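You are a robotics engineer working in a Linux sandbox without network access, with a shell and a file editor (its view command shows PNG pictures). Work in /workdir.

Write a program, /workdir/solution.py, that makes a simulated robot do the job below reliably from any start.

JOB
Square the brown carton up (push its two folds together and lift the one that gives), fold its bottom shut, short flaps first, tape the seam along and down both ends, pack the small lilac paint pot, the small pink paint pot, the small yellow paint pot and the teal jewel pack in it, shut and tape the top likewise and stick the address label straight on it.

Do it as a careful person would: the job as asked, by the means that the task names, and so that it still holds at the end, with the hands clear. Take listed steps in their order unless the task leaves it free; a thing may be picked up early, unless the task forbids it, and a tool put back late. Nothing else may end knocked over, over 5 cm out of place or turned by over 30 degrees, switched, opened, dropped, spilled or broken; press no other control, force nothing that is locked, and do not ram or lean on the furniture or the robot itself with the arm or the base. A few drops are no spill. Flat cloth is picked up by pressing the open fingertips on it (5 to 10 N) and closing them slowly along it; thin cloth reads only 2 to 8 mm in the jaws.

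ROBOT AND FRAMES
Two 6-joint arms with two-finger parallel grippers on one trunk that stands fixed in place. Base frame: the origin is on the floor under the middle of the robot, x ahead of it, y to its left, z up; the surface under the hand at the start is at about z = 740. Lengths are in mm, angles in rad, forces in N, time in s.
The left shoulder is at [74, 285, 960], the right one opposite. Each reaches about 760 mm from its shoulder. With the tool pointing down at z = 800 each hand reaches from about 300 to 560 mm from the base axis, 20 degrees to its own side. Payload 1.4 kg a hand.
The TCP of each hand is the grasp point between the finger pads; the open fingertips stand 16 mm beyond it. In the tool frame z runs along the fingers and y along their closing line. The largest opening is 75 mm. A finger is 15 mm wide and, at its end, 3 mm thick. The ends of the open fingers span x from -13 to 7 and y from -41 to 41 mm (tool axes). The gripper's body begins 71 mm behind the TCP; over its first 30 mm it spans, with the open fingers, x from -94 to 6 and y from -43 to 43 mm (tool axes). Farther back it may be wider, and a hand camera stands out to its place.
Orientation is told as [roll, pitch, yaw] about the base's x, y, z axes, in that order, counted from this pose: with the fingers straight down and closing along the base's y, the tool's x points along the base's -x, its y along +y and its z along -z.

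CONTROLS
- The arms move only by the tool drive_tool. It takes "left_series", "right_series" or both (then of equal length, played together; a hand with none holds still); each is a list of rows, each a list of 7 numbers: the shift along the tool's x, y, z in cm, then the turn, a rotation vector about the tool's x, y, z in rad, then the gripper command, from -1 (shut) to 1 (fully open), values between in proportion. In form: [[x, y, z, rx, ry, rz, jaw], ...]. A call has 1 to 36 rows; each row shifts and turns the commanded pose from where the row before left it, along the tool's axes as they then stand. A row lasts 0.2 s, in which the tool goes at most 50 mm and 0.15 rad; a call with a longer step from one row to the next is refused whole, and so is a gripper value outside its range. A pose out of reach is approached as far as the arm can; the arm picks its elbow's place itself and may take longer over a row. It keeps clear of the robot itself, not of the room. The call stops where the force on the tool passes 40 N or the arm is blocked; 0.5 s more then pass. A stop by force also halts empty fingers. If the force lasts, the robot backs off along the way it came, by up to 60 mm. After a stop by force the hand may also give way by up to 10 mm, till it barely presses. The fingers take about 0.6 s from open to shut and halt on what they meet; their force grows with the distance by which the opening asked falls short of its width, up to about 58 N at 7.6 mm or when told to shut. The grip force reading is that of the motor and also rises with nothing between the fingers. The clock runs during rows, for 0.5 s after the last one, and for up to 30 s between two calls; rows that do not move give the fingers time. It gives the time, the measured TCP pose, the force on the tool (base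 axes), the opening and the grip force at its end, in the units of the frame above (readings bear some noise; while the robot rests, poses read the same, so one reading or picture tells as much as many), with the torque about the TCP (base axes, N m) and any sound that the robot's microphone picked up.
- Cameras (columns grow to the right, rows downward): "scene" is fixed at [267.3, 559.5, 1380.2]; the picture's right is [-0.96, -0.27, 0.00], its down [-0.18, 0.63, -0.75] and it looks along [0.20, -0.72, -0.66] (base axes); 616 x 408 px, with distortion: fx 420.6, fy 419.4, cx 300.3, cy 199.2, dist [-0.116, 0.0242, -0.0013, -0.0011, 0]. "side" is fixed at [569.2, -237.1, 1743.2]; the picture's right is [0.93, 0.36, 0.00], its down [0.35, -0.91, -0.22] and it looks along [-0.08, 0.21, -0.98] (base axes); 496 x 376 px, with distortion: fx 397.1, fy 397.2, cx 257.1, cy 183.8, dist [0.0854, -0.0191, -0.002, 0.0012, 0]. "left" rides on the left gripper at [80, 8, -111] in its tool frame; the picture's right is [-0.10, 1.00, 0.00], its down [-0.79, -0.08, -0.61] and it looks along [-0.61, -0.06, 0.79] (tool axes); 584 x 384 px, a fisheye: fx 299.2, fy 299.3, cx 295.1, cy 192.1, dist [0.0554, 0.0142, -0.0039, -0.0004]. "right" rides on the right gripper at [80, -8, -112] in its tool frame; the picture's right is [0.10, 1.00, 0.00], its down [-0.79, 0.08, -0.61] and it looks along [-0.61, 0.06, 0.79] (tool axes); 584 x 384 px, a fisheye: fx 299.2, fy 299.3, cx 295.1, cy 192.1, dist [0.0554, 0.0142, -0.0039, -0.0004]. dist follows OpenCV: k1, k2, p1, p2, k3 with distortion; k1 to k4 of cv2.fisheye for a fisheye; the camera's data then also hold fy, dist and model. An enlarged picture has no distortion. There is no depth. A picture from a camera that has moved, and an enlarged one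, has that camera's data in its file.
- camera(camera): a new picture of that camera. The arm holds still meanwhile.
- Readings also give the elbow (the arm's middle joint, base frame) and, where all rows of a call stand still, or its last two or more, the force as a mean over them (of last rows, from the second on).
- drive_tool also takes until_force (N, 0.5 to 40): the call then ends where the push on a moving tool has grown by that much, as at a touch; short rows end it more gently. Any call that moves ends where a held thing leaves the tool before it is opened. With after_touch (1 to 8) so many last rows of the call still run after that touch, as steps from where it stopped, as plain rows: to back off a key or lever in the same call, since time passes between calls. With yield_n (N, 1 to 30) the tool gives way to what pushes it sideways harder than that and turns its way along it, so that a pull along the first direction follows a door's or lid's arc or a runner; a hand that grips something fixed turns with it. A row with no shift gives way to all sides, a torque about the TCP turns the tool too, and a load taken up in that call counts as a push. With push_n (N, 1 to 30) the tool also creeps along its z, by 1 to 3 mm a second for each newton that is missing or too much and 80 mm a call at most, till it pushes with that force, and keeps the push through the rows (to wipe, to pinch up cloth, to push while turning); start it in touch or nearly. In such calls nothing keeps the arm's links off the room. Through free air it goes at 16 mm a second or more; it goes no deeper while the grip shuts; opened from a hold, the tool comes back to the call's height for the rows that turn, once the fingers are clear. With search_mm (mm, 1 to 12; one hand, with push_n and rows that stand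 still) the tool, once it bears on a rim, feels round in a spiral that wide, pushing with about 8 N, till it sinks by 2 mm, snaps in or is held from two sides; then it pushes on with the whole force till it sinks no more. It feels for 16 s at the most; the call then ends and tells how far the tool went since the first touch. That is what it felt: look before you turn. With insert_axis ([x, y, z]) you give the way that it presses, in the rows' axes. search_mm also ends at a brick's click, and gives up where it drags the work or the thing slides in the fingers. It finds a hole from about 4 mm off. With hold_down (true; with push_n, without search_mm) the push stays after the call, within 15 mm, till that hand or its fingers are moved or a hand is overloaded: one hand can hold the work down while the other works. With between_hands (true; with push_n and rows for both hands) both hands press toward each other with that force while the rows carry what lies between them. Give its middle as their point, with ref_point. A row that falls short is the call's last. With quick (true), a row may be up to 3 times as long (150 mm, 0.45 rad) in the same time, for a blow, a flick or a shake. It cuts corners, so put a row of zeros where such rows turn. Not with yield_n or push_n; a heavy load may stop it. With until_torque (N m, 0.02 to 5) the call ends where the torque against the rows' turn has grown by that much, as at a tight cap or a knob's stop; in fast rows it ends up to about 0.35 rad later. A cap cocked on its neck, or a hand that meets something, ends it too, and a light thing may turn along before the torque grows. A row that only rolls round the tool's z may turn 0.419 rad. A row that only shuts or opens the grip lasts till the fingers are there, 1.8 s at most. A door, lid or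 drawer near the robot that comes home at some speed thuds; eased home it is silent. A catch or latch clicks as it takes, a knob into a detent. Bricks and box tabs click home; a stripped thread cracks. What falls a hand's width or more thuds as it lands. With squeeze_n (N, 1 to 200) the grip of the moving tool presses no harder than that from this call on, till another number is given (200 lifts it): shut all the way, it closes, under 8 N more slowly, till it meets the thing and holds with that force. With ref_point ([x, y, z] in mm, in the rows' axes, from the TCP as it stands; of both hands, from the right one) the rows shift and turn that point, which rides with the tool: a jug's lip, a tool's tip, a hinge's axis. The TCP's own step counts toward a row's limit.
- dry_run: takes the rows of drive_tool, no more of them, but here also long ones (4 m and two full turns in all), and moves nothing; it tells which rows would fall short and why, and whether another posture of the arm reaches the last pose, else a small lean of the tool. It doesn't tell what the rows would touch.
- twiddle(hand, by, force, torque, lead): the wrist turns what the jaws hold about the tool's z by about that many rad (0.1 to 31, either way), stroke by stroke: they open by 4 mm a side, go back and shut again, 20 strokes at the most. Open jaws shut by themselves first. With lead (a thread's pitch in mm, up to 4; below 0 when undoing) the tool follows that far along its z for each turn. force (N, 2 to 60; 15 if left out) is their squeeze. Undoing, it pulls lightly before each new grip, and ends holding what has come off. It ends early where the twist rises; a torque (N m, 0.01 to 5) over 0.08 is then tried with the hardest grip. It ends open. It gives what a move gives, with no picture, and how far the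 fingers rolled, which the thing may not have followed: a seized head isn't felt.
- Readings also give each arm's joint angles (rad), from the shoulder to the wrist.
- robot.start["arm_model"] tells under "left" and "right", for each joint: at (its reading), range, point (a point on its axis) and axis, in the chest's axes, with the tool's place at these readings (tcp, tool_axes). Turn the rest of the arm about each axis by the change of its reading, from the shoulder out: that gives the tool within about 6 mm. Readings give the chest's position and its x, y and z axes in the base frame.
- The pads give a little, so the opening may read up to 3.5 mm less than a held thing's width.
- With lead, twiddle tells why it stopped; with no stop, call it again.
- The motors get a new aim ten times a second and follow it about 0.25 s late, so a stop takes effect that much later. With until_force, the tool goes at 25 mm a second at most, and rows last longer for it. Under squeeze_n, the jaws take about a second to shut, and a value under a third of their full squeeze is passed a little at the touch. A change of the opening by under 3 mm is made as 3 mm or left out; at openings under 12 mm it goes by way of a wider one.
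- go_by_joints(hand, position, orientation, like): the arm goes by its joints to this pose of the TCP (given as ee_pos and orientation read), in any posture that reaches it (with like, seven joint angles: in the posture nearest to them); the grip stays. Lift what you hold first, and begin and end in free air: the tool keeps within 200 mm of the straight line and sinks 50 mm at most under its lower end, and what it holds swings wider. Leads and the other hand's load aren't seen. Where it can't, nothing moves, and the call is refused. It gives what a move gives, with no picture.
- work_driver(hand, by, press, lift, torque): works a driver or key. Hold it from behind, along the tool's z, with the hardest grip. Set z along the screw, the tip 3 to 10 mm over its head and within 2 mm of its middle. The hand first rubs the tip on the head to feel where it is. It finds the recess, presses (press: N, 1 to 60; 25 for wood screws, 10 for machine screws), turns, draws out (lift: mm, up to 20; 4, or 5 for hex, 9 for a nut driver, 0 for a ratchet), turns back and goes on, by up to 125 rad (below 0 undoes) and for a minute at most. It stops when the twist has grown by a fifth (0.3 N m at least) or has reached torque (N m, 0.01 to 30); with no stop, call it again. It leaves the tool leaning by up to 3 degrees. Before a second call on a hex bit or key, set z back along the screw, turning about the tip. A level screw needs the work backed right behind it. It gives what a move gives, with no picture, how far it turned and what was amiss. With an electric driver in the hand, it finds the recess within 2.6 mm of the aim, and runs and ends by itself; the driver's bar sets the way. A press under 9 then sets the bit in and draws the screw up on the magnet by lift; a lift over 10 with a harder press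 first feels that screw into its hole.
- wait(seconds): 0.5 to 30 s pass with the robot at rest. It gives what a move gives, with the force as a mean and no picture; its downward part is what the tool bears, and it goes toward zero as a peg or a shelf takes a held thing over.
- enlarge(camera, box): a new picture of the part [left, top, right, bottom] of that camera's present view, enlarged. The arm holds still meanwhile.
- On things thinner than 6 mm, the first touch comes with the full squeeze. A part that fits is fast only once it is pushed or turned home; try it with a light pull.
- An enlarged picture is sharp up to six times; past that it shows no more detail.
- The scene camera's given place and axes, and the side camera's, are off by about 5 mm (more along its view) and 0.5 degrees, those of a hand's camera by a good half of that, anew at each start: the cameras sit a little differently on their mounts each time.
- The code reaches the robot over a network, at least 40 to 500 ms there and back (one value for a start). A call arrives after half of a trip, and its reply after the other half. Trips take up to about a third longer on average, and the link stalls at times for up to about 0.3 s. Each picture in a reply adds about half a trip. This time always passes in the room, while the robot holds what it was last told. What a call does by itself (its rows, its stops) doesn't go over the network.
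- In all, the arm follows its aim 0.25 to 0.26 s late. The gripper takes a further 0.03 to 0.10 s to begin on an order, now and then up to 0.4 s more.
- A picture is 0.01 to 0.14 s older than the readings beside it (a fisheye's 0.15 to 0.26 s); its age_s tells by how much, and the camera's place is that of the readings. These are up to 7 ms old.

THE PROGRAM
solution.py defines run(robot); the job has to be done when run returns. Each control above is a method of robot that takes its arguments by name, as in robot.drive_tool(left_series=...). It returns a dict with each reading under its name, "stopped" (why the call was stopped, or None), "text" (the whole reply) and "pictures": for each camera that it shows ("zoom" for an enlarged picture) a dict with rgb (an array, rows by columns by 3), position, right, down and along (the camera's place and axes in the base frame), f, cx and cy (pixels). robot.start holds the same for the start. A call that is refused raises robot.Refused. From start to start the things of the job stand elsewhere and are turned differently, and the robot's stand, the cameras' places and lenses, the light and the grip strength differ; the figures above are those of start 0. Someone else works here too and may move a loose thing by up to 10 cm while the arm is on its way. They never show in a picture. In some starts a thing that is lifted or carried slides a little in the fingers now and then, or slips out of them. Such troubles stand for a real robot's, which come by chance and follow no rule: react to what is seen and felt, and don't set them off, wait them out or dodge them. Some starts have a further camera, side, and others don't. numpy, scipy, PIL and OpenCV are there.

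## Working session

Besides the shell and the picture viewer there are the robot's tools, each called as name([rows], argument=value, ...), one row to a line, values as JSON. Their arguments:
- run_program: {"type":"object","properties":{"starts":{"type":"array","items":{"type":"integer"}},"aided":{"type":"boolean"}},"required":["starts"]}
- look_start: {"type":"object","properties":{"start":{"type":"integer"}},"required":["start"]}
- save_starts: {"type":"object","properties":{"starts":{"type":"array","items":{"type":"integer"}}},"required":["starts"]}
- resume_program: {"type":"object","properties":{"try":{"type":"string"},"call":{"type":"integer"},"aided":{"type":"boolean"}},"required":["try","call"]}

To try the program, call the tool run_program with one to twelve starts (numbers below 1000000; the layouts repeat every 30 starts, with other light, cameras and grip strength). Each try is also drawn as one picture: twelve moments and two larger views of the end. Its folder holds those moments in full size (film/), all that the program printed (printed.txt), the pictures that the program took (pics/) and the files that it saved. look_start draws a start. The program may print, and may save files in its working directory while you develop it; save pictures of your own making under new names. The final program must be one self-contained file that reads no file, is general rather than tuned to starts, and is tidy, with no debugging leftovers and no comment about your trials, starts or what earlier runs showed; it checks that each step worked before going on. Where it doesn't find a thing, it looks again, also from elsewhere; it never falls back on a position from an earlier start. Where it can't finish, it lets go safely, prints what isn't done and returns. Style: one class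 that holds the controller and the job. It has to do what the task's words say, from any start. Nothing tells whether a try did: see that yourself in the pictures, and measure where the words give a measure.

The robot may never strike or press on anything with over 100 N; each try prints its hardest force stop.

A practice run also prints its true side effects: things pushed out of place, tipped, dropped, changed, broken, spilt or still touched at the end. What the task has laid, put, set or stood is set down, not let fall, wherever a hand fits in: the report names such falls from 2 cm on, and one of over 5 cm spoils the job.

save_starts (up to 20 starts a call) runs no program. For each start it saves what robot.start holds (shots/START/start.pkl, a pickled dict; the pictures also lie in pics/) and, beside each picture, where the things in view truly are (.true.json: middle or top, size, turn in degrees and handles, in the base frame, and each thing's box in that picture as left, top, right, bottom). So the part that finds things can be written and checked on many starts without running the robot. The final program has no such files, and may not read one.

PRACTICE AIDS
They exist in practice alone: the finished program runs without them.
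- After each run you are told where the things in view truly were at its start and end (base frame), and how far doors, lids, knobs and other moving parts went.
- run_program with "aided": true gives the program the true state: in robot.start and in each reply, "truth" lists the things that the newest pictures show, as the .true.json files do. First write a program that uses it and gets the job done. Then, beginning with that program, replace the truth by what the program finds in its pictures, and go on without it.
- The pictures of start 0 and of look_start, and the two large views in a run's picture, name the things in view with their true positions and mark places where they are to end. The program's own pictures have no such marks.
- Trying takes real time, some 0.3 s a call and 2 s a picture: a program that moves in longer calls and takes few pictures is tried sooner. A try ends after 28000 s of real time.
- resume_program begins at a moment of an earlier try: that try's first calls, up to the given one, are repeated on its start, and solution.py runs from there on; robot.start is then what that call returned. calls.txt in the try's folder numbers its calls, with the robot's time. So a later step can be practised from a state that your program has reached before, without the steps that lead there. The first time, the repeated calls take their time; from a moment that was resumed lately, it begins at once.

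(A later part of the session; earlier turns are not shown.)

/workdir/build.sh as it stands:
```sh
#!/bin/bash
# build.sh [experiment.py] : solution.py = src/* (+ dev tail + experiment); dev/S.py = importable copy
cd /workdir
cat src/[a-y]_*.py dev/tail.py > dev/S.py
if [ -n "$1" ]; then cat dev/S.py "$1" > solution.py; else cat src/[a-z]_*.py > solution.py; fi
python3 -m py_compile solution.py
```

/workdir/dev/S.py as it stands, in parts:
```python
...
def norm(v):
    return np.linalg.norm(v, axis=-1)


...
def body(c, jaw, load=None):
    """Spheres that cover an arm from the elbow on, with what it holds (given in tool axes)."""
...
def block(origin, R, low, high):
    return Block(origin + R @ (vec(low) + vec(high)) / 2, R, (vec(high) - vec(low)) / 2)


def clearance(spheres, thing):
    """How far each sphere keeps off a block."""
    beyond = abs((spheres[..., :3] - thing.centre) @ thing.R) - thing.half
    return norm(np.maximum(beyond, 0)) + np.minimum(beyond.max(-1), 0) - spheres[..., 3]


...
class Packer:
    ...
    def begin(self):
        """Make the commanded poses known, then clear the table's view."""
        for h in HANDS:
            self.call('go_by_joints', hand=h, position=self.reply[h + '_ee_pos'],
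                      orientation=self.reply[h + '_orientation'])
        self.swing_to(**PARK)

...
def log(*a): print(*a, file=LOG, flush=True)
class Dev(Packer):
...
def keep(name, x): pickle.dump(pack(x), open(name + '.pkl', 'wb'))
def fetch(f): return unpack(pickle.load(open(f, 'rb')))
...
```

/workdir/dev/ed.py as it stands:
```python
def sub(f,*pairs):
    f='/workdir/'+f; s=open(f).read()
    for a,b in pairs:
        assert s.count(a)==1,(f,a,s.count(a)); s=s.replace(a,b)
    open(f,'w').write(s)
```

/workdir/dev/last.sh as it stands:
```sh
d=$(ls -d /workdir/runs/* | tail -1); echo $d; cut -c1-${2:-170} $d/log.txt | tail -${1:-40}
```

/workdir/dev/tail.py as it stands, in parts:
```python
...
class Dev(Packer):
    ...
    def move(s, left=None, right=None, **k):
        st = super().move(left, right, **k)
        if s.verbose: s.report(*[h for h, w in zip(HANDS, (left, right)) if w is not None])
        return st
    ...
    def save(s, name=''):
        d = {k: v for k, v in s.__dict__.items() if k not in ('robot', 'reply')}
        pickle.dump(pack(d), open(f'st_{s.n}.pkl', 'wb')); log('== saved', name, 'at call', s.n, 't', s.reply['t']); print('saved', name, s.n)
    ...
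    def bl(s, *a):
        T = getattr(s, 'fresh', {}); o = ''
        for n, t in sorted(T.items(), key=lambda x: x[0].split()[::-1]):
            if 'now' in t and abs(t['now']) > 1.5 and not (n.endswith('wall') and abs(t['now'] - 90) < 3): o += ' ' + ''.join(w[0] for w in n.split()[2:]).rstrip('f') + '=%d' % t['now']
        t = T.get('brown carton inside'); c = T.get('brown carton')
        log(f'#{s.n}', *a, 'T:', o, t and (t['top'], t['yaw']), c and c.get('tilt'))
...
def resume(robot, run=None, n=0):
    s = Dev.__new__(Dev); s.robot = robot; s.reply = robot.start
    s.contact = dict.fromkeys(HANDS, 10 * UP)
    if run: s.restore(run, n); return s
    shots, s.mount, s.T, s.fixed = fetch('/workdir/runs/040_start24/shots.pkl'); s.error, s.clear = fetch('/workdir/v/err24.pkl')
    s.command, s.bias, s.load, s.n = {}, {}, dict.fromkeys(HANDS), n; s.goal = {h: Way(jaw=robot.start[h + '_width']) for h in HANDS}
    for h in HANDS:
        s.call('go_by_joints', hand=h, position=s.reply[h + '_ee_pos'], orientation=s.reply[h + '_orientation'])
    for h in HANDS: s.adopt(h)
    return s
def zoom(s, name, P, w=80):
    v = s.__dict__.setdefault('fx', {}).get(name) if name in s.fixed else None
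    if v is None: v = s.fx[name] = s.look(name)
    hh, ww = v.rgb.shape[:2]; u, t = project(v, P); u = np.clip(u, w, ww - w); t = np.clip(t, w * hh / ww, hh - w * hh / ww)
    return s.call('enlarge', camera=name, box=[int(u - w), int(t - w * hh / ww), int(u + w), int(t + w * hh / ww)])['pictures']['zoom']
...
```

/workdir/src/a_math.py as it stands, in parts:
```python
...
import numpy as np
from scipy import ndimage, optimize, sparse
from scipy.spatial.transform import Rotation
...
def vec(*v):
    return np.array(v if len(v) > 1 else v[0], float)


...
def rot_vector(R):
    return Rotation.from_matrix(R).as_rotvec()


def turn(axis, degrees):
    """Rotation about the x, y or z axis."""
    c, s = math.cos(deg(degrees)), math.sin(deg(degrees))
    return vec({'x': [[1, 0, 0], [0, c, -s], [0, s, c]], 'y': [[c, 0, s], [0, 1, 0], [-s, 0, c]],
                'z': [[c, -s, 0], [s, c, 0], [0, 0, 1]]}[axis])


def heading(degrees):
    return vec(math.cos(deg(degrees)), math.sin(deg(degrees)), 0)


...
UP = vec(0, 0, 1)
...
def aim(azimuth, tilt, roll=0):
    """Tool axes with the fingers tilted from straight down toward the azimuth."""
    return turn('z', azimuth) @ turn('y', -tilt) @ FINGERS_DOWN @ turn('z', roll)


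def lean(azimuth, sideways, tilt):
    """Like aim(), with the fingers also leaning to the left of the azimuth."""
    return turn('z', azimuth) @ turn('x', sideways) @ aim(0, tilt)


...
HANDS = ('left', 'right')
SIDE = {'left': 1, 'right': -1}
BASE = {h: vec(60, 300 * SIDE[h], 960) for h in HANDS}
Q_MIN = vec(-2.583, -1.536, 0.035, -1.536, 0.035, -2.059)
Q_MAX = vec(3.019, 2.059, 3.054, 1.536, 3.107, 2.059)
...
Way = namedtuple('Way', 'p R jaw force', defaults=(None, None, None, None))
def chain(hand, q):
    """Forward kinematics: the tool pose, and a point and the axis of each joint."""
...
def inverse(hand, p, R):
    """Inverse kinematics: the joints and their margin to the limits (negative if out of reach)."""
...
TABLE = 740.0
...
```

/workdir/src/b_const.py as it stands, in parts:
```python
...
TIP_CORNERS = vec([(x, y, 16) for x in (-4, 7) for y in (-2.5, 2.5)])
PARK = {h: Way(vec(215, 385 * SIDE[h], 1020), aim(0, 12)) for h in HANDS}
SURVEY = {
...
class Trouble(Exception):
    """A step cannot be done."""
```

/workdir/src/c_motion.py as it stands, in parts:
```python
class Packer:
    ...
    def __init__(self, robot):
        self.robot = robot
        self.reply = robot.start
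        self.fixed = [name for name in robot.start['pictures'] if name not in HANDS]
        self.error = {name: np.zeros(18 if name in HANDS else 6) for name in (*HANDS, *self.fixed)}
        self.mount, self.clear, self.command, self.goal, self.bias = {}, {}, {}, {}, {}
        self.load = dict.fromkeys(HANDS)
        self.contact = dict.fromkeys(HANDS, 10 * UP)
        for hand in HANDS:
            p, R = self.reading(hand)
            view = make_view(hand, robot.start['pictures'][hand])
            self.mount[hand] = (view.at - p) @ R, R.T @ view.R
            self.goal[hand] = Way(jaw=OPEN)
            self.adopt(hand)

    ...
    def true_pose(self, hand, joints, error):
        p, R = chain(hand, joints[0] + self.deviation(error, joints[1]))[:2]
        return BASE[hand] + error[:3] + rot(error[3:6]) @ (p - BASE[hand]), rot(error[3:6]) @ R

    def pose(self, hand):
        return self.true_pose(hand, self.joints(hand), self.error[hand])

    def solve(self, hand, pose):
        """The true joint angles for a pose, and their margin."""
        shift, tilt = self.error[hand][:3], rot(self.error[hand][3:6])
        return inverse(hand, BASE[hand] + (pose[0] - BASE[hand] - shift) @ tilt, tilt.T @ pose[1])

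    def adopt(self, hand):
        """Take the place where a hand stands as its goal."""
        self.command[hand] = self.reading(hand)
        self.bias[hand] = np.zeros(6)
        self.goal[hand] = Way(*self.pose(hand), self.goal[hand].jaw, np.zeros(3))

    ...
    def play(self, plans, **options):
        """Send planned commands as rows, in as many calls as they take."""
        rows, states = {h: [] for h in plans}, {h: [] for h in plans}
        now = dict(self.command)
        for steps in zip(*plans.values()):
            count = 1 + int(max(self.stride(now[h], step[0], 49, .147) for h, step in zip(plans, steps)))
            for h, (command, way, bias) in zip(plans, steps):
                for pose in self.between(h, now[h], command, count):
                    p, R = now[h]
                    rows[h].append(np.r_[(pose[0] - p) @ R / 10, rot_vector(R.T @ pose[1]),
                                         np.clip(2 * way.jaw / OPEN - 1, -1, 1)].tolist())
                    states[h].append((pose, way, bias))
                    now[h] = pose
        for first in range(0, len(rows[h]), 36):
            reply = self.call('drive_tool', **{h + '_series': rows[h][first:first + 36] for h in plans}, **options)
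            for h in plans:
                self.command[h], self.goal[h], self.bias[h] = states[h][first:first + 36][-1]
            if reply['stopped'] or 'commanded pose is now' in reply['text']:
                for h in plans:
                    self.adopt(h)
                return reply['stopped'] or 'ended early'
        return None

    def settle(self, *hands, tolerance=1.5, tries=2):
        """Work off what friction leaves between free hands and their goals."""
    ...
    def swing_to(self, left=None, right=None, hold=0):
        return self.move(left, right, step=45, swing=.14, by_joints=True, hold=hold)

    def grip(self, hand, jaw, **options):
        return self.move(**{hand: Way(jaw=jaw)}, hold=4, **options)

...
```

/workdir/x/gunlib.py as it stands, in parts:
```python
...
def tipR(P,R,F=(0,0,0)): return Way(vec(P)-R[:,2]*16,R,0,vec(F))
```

View /workdir/v/a.png

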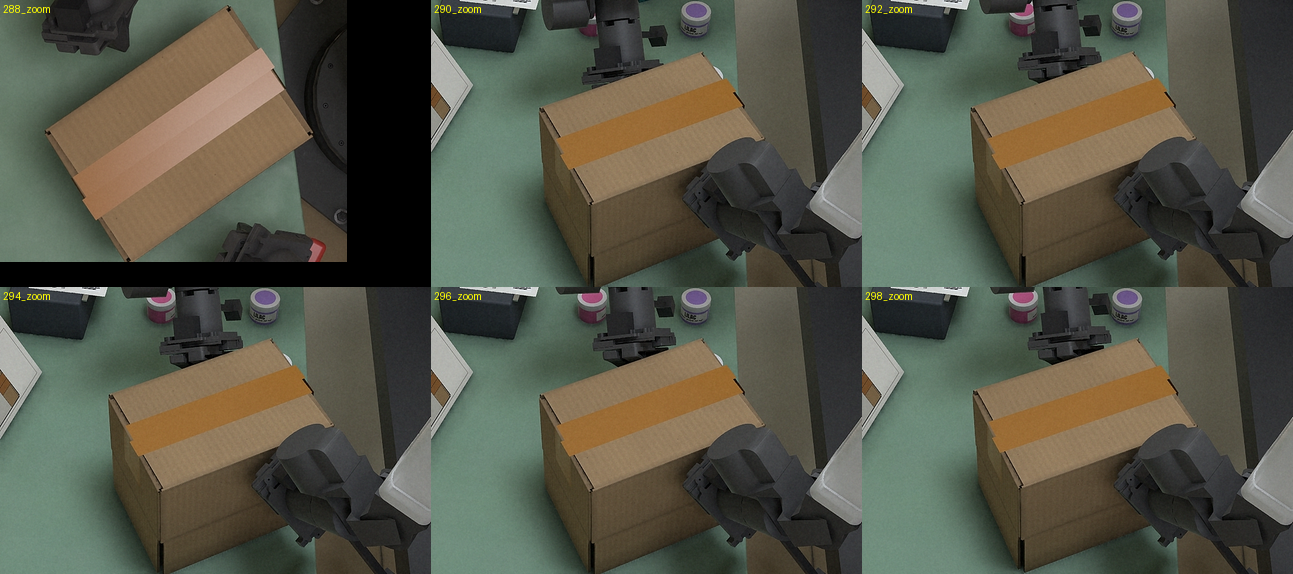

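```bash
cd /workdir; cat > x/probe.py <<'EOF'
def rows_to(a,poses):
    rows=[]
    for b in poses: rows.append(np.r_[(b[0]-a[0])@a[1]/10,rot_vector(a[1].T@b[1]),1].tolist()); a=b
    return rows
def run(robot):
    s=Dev(robot); s.begin(); rng=np.random.default_rng(0); out=[]
    R=aim(0,20)
    r=robot.dry_run(left_series=rows_to(s.command['left'],[(vec(300,150,880),R),(vec(250,150,850),R),(vec(200,150,850),R),(vec(150,150,850),R),(vec(300,150,850),R)])); log(r['text']); log(r.keys())
    t0=time.time()
    for k in range(500):
        h=HANDS[k%2]
        while True:
            p=vec(rng.uniform(130,340),rng.uniform(-120,520)*SIDE[h],rng.uniform(760,1100)); R=aim(rng.uniform(-100,100),rng.uniform(0,95),rng.uniform(-110,110))
            if inverse(h,p,R)[1]>.05: break
        q=inverse(h,p,R)[0]; far=inverse(h,*s.command[h])[0]
        path=[chain(h,far+(q-far)*u)[:2] for u in np.linspace(0,1,31)[1:]]
        try: out.append((h,path,robot.dry_run(**{h+'_series':rows_to(s.command[h],path)})['text']))
        except robot.Refused as e: log('refused',str(e)[:100])
    for k in range(400):
        P={}
        for h in HANDS:
            while True:
                p=vec(rng.uniform(280,520),rng.uniform(-100,100),rng.uniform(800,1100)); R=aim(rng.uniform(-20,100)*-SIDE[h],rng.uniform(0,95),rng.uniform(-110,110))
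                if inverse(h,p,R)[1]>.05: break
            q=inverse(h,p,R)[0]; far=inverse(h,*s.command[h])[0]
            P[h]=[chain(h,far+(q-far)*(1-u*u))[:2] for u in np.linspace(1,0,37)[1:]]
        try: out.append(('both',P,robot.dry_run(**{h+'_series':rows_to(s.command[h],P[h]) for h in HANDS})['text']))
        except robot.Refused as e: log('refused',str(e)[:100])
    keep('probe',out); log(time.time()-t0)
EOF
./build.sh x/probe.py
```

```text
(no output)
```

run_program(starts=[24], aided=true)

```text
start 24: the program ran to its end; ended at 75 s after 904 calls; force stops 0; side effects: none; picture: runs/056_start24/film.png
truly, at the start (base frame, mm): brown carton middle [411.0, 33.0, 742.0], turned -72.0 degrees; small lilac paint pot middle [312.0, -321.0, 759.0], turned 157.0 degrees; brown carton inside top [368.0, 19.0, 818.0], turned -72.0 degrees; small pink paint pot middle [469.0, -315.0, 759.0], turned -79.0 degrees; small yellow paint pot middle [297.0, -185.0, 759.0], turned -104.0 degrees; teal jewel pack middle [377.0, -411.0, 753.0], turned 26.0 degrees; address label middle [601.0, -312.0, 815.0], turned -96.0 degrees; brown carton left bottom flap middle [319.0, 39.0, 748.0], turned to 0.0 degrees (shut 90.0, open 0.0); brown carton front bottom flap middle [326.0, 5.0, 742.0], turned to 0.0 degrees (shut 90.0, open 0.0); brown carton left wall middle [400.0, 66.0, 748.0], turned to 2.0 degrees (shut 90.0, open 0.0); brown carton back bottom flap middle [374.0, -138.0, 751.0], turned to 0.0 degrees (shut 90.0, open 0.0); brown carton right bottom flap middle [388.0, -170.0, 744.0], turned to -0.0 degrees (shut 90.0, open 0.0); brown carton back wall middle [458.0, -110.0, 751.0], turned to 178.0 degrees (shut 90.0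, open 0.0); brown carton left top flap middle [480.0, 93.0, 748.0], turned to 0.0 degrees (shut 90.0, open 0.0); brown carton front top flap middle [495.0, 61.0, 742.0], turned to 0.0 degrees (shut 90.0, open 0.0); label feeder middle [627.0, -314.0, 777.0], turned -96.0 degrees
truly, at the end (base frame, mm): brown carton middle [411.0, 33.0, 742.0], turned -72.0 degrees; small lilac paint pot middle [312.0, -321.0, 759.0], turned 157.0 degrees; brown carton inside top [368.0, 19.0, 818.0], turned -72.0 degrees; small pink paint pot middle [469.0, -315.0, 759.0], turned -79.0 degrees; small yellow paint pot middle [297.0, -185.0, 759.0], turned -104.0 degrees; teal jewel pack middle [377.0, -411.0, 753.0], turned 26.0 degrees; address label middle [601.0, -312.0, 815.0], turned -96.0 degrees; brown carton right bottom flap middle [388.0, -170.0, 744.0], turned to -0.0 degrees (shut 90.0, open 0.0); brown carton back bottom flap middle [374.0, -138.0, 751.0], turned to 0.0 degrees (shut 90.0, open 0.0); red tape gun middle [492.0, 321.0, 769.0], turned 6.0 degrees; brown carton left bottom flap middle [319.0, 39.0, 748.0], turned to 0.0 degrees (shut 90.0, open 0.0)
truly, parts that move: brown carton left bottom flap turns from 90 (shut) to 0 (open) degrees: 0 at the start, 0 to 0 on the way, 0 at the end; brown carton front bottom flap turns from 90 (shut) to 0 (open) degrees: 0 at the start, 0 to 0 on the way, 0 at the end; brown carton left wall turns from 90 (shut) to 0 (open) degrees: 2 at the start, 2 to 2 on the way, 2 at the end; brown carton back bottom flap turns from 90 (shut) to 0 (open) degrees: 0 at the start, 0 to 0 on the way, 0 at the end; brown carton right bottom flap turns from 90 (shut) to 0 (open) degrees: -0 at the start, -0 to -0 on the way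, -0 at the end; brown carton back wall turns from 90 (shut) to 0 (open) degrees: 178 at the start, 178 to 178 on the way, 178 at the end; brown carton left top flap turns from 90 (shut) to 0 (open) degrees: 0 at the start, 0 to 0 on the way, 0 at the end; brown carton front top flap turns from 90 (shut) to 0 (open) degrees: 0 at the start, 0 to 0 on the way, 0 at the end
```

```bash
cd /workdir; dev/last.sh 12 700; d=$(ls -d runs/* | tail -1); cd v; cat > ../dev/t.py <<EOF
from S import *
import collections
out=fetch('/workdir/$d/probe.pkl')
C=collections.Counter(); ex={}
for h,p,t in out:
    k=(h=='both',tuple(sorted(set(re.findall(r'(?:row \d+: )([^;)]*)',t))))); C[k]+=1; ex[k]=t
for k,n in C.most_common(8): print(n,k,ex[k][:420])
EOF
python3 ../dev/t.py
```

```text
/workdir/runs/056_start24
left hand would fall short: row 4 (row 4: the arm would meet the robot's body; short by 24.0 mm and 0.0 rad; another posture of the arm reaches the last pose)
dict_keys(['stopped', 'text', 'left hand would fall short', 'truth', 'pictures'])
143.92870616912842
389 (False, ()) every row is in reach
274 (True, ()) every row is in reach
122 (True, ('the arm would meet the other arm',)) left hand would fall short: row 24 (row 24: the arm would meet the other arm; short by 14.0 mm and 0.017 rad; another posture of the arm reaches the last pose)
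right hand would fall short: row 23 (row 23: the arm would meet the other arm; short by 5.0 mm and 0.0 rad; another posture of the arm reaches the last pose)
111 (False, ("the arm would meet the robot's body",)) right hand would fall short: row 29, 30 (row 29: the arm would meet the robot's body; short by 10.0 mm and 0.035 rad; no clear posture reaches the last pose from here; it does with the tool turned by [-0.07, 0.122, -0.227] rad about the base axes)
4 (True, ("the arm would meet the robot's body",)) left hand would fall short: row 31, 32, 33 (row 31: the arm would meet the robot's body; short by 6.0 mm and 0.017 rad; no clear posture reaches the last pose from here; it does with the tool turned by [0.0, 0.122, -0.227] rad about the base axes)
```

```bash
cd /workdir/v; cat > ../dev/t.py <<'EOF'
from S import *
out=fetch('/workdir/runs/056_start24/probe.pkl')
sp=lambda h,w: body(chain(h,inverse(h,w[0],w[1])[0]),75)
bad,good=[],[]; gb,gg=[],[]
for h,p,t in out:
    m=[int(x) for x in re.findall(r'\(row (\d+):',t)]
    if h!='both':
        f=lambda w: sp(h,w)*vec(1,SIDE[h],1,1)
        if m: bad.append(f(p[m[0]-1])); good.append(f(p[max(m[0]-2,0)]))
        else: good.append(f(p[-1]))
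    elif 'body' not in t:
        def g(k):
            a,b=sp('left',p['left'][k]),sp('right',p['right'][k]); d=norm(a[:,None,:3]-b[None,:,:3])-a[:,3:]-b[:,3]; return d.min(),np.unravel_index(d.argmin(),d.shape)
        if m: gb.append(g(min(m)-1)); gg.append(g(min(m)-2))
        else: gg.append(g(35))
print('arm-arm gap at first refusal',np.percentile([x[0] for x in gb],[0,10,50,90,97,100]),'accepted',np.percentile([x[0] for x in gg],[0,2,10,25]))
print(len(bad[0]),sorted([(int(d),int(k[0]),int(k[1])) for d,k in gb])[-12:])
bad,good=vec(bad),vec(good)
def blocks(x): return [block(np.zeros(3),np.eye(3),(-200,-500,x[1]),(x[0],x[3],x[2])),block(vec(60,300,0),np.eye(3),(-x[4],-x[4],940),(x[4],x[4],x[5])),block(np.zeros(3),np.eye(3),(-200,-x[7],0),(x[6],x[7],x[8]))]
def cl(S,x): return np.min([clearance(S[:,:-11] if i==1 else S,b).min(1) for i,b in enumerate(blocks(x))],0)
def cost(x): return np.sum(np.minimum(np.maximum(cl(bad,x)+2,0),40))*4+np.sum(np.minimum(np.maximum(-cl(good,x),0),30))
r=optimize.minimize(cost,[140,900,960,400,40,1000,60,60,1500],method='Powell'); print(r.x,r.fun)
print('bad',np.percentile(cl(bad,r.x),[0,10,50,90,97,100]),'good',np.percentile(cl(good,r.x),[0,2,10,25]))
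for S in bad[np.argsort(cl(bad,r.x))[-8:]]: k=(S[:-11,0]-S[:-11,3]).argmin(); print(k,S[k],cl(S[None],r.x))
EOF
python3 ../dev/t.py
```

```text
arm-arm gap at first refusal [-36.3 -23.2  -8.    7.8  12.9  23.7] accepted [-58.1 -44.1 -23.2  -6.6]
96 [(8, 95, 23), (9, 24, 95), (9, 29, 95), (9, 95, 49), (10, 25, 95), (10, 45, 95), (11, 29, 95), (12, 95, 23), (14, 92, 22), (17, 57, 90), (18, 92, 95), (23, 47, 93)]
[ 165.3  788.1  859.3  435.3   50.8 1029.3  -14.4   58.1 1500. ] 709.8642576481135
bad [-25.6 -16.1  -6.7  -0.5   5.2  15.8] good [-23.   -9.2  -2.3   6.4]
83 [  52.7  364.  1042.8   16. ] [2.8]
84 [130.3 346.7 963.8  16. ] [2.8]
73 [105.2 483.2 988.2  30. ] [3.8]
83 [  88.4  394.9 1048.9   16. ] [5.1]
73 [137.8  52.  962.4  30. ] [5.3]
23 [167.2  70.2 866.    1. ] [5.9]
84 [ 64.  224.1 936.6  16. ] [9.3]
84 [111.3 300.9 894.6  16. ] [15.8]
```

```bash
cd /workdir; python3 - <<'EOF'
import sys; sys.path.insert(0,'dev')
from ed import sub
sub('src/b_const.py',("PARK = {h:","""CHEST = block(np.zeros(3), np.eye(3), (-200, -440, 780), (168, 440, 865))
SHOULDER = {h: block(BASE[h], np.eye(3), (-52, -52, -100), (52, 52, 70)) for h in HANDS}
PARK = {h:"""))
sub('src/c_motion.py',("        self.contact = dict.fromkeys(HANDS, 10 * UP)\n","        self.contact = dict.fromkeys(HANDS, 10 * UP)\n        self.cargo = dict.fromkeys(HANDS)\n        self.things = {}\n"),
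("""            if reply['stopped'] or 'commanded pose is now' in reply['text']:
                for h in plans:
                    self.adopt(h)
""","""            if reply['stopped'] or 'commanded pose is now' in reply['text'] or 'out of reach' in reply['text']:
                for h in plans:
                    self.adopt(h)
"""),
("""    def grip(self, hand""","""    def gaps(self, hand, q, ignore=(), jaw=None):
        \"\"\"Room (mm) that a posture leaves to the table, the robot itself and each thing.\"\"\"
        other = HANDS[hand == 'left']
        own = body(chain(hand, q), self.goal[hand].jaw if jaw is None else jaw, self.cargo[hand])
        gaps = [(own[:, 2] - own[:, 3]).min() - TABLE, clearance(own, CHEST).min() + 14,
                clearance(own[:-11], SHOULDER[hand]).min() + 14]
        if other not in ignore:
            theirs = body(chain(other, self.solve(other, self.goal[other])[0]), self.goal[other].jaw, self.cargo[other])
            gaps.append((spatial.distance.cdist(own[:, :3], theirs[:, :3]) - own[:, 3:] - theirs[:, 3]).min())
        return vec(gaps + [clearance(own, part).min() for name, parts in self.things.items()
                           if name not in ignore for part in parts])

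    def ease(self, hand, ways, ignore=()):
        \"\"\"The least room that some poses leave, with 0.01 rad to a joint's limit counted as 1 mm.\"\"\"
        solved = [self.solve(hand, way) for way in ways]
        least = 100 * min(margin for _, margin in solved)
        if least < 0:
            return least - 1000
        return min(least, *(self.gaps(hand, q, ignore, way.jaw).min() for (q, _), way in zip(solved, ways)))

    def route(self, hand, way):
        \"\"\"Waypoints that lead a hand to a pose round everything known.\"\"\"
        now = self.goal[hand]
        jaw = max(now.jaw, way.jaw or 0)
        start, end = self.solve(hand, now)[0], self.solve(hand, way)[0]
        need = np.minimum(22, np.minimum(self.gaps(hand, start, jaw=jaw), self.gaps(hand, end, jaw=jaw)) - 3)

        def free(a, b):
            count = 2 + int(abs((b - a) * vec(1, 1, 1, .6, .5, .4)).max() / .03)
            shares = (np.arange(count) * .618 + .5) % 1
            return all((self.gaps(hand, a + (b - a) * s, jaw=jaw) >= need).all() for s in shares)

        def pose_of(q):
            return Way(*self.true_pose(hand, (q, np.zeros(6)), np.r_[self.error[hand][:6], np.zeros(6)]), way.jaw)

        if free(start, end):
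            return [way]
        rng = np.random.default_rng(0)
        seen = [start], [end]
        for k in range(1500):
            middle = (start, end, (start + end) / 2)[k % 3]
            q = np.clip(middle + rng.normal(size=6) * min(.15 + k / 300, .9) + vec(0, -.2, 0, 0, 0, 0), Q_MIN + .1, Q_MAX - .1)
            if (self.gaps(hand, q, jaw=jaw) < need).any():
                continue
            for side in (0, 1):
                if free(seen[side][0], q):
                    for mate in sorted(seen[1 - side], key=lambda m: norm(m - q) + norm(m - seen[1 - side][0]))[:4]:
                        if free(q, mate):
                            vias = (mate, q) if side else (q, mate)
                            return [pose_of(via) for via in vias if via is not start and via is not end] + [way]
                    seen[side].append(q)
        raise Trouble(f'the {hand} arm finds no way round the things on the table')

    def travel(self, hold=0, **ways):
        \"\"\"Take one hand after the other to its pose.\"\"\"
        for hand, way in ways.items():
            for _ in range(3):
                if not self.swing_to(**{hand: self.route(hand, way)}, hold=hold):
                    break
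            else:
                raise Trouble(f'the {hand} arm is held up on its way')

    def grip(self, hand"""))
sub('src/a_math.py',("optimize, sparse","optimize, sparse, spatial"))
sub('dev/tail.py',("    s.contact = dict.fromkeys(HANDS, 10 * UP)\n","    s.contact = dict.fromkeys(HANDS, 10 * UP); s.cargo = dict.fromkeys(HANDS); s.things = {}\n"))
EOF
cat >> x/gunlib.py <<'EOF'
def world24(s,gun=None):
    I=np.eye(3); B=lambda x,y,a,sx,sy,h: [block(vec(x,y,TABLE),turn('z',a),(-sx/2,-sy/2,0),(sx/2,sy/2,h))]
    s.things.update(lilac=B(312,-321,0,45,45,38),pink=B(469,-315,0,45,45,38),yellow=B(297,-185,0,45,45,38),pack=B(377,-411,26,70,45,26),feeder=B(615,-314,-96,120,145,75),
      wall=[block(np.zeros(3),I,(0,-900,0),(1500,-555,2000))],card=[block(vec(770,60,0),turn('z',-10),(-130,-200,0),(130,200,1000))])
    if gun: s.things['gun']=B(*gun,307,125,58)
def cartonB(c,psi,h): return [block(vec(c[0],c[1],TABLE),turn('z',psi),(-114,-79,0),(114,79,h))]
def tipgap(s,h,w,B,skip=22):
    sp=body(chain(h,s.solve(h,w)[0]),w.jaw or 0); return min(clearance(sp[(sp[:,:3]-w[0])@w[1][:,2]<16-skip],b).min() for b in B)
EOF
cat > x/flip1.py <<'EOF'
exec(open('/workdir/x/gunlib.py').read())
def run(robot):
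    s=resume(robot,'054_start24',238); s.verbose=True; c,psi=vec(381,35,0),28; t=heading(psi); n=heading(psi+90); Z=np.zeros(3); world24(s,(312,302,55)); B=s.things['carton']=cartonB(c,psi,179)
    def W1(h,R,a,z,gap=0,N=0): return tipR(c+t*a+UP*z+n*SIDE[h]*(80+gap),R,-n*SIDE[h]*N)
    A=-20; RR={}
    for h in HANDS:
        sc=lambda o:(lambda R:min(s.ease(h,[W1(h,R,A,814),W1(h,R,A,830,35),W1(h,R,A,930)],('carton',*HANDS)),2.5*tipgap(s,h,W1(h,R,A,814),B)))(lean(psi+o[0],-SIDE[h]*o[1],o[2]))
        o=max(itertools.product((-30,-15,0,15,30),(45,55,65),(-15,0,15,30)),key=sc); log(h,o,sc(o)); RR[h]=lean(psi+o[0],-SIDE[h]*o[1],o[2])
    W=lambda *a:{h:W1(h,RR[h],*a) for h in HANDS}
    s.move(**{h:Way(s.goal[h].p+n*SIDE[h]*40+UP*30) for h in HANDS}); t0=time.process_time(); s.travel(**W(A,830,35)); log('cpu',time.process_time()-t0); s.move(**W(A,814,12)); s.settle(*HANDS); zoom(s,'side',c+UP*880,70); s.bl(); s.save('beside')
    s.move(**W(A,814,0,4.5),step=4,hold=2); zoom(s,'scene',c+UP*880,110); s.bl()
    for z in (850,880,905,925):
        s.move(**W(A,z,0,4.5),step=8,hold=2); zoom(s,'scene',c+UP*880,110); s.bl(z)
    s.save('hanging')
EOF
./build.sh x/flip1.py; python3 dev/mock.py; grep -v '^#' /tmp/mock/log.txt
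```

```text
sim time 19
left (0, 45, 0) 34.73334885158257
right (-30, 55, -15) 40.29220840242548
cpu 0.04832888700000004
```

```bash
cd /workdir; ls; ls src x dev | head -150; cat x/flip1.py; wc -l src/*.py
```

```text
__pycache__
build.sh
dev
log.txt
pics
runs
shots
solution.py
src
start0
v
x
dev:
S.py
__pycache__
box.py
cal0.py
cal1.py
cal2.py
cal3.py
cal4.py
cal5.py
cal6.py
counter
ctl.py
ed.py
gun.py
kin_fit.py
last.sh
lay.py
lib.py
mock.py
mont.py
plot.py
summ.py
t.py
t1.py
t2.py
t3.py
t4.py
tail.py
top.py

src:
a_math.py
b_const.py
c_motion.py
d_calib.py

x:
cal.py
flip1.py
gun1.py
gun2.py
gun3.py
gun4.py
gunlib.py
long.py
long2.py
probe.py
tape1.py
tape2.py
tape3.py
exec(open('/workdir/x/gunlib.py').read())
def run(robot):
    s=resume(robot,'054_start24',238); s.verbose=True; c,psi=vec(381,35,0),28; t=heading(psi); n=heading(psi+90); Z=np.zeros(3); world24(s,(312,302,55)); B=s.things['carton']=cartonB(c,psi,179)
    def W1(h,R,a,z,gap=0,N=0): return tipR(c+t*a+UP*z+n*SIDE[h]*(80+gap),R,-n*SIDE[h]*N)
    A=-20; RR={}
    for h in HANDS:
        sc=lambda o:(lambda R:min(s.ease(h,[W1(h,R,A,814),W1(h,R,A,830,35),W1(h,R,A,930)],('carton',*HANDS)),2.5*tipgap(s,h,W1(h,R,A,814),B)))(lean(psi+o[0],-SIDE[h]*o[1],o[2]))
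        o=max(itertools.product((-30,-15,0,15,30),(45,55,65),(-15,0,15,30)),key=sc); log(h,o,sc(o)); RR[h]=lean(psi+o[0],-SIDE[h]*o[1],o[2])
    W=lambda *a:{h:W1(h,RR[h],*a) for h in HANDS}
    s.move(**{h:Way(s.goal[h].p+n*SIDE[h]*40+UP*30) for h in HANDS}); t0=time.process_time(); s.travel(**W(A,830,35)); log('cpu',time.process_time()-t0); s.move(**W(A,814,12)); s.settle(*HANDS); zoom(s,'side',c+UP*880,70); s.bl(); s.save('beside')
    s.move(**W(A,814,0,4.5),step=4,hold=2); zoom(s,'scene',c+UP*880,110); s.bl()
    for z in (850,880,905,925):
        s.move(**W(A,z,0,4.5),step=8,hold=2); zoom(s,'scene',c+UP*880,110); s.bl(z)
    s.save('hanging')
  242 src/a_math.py
   27 src/b_const.py
  233 src/c_motion.py
  164 src/d_calib.py
  666 total
```

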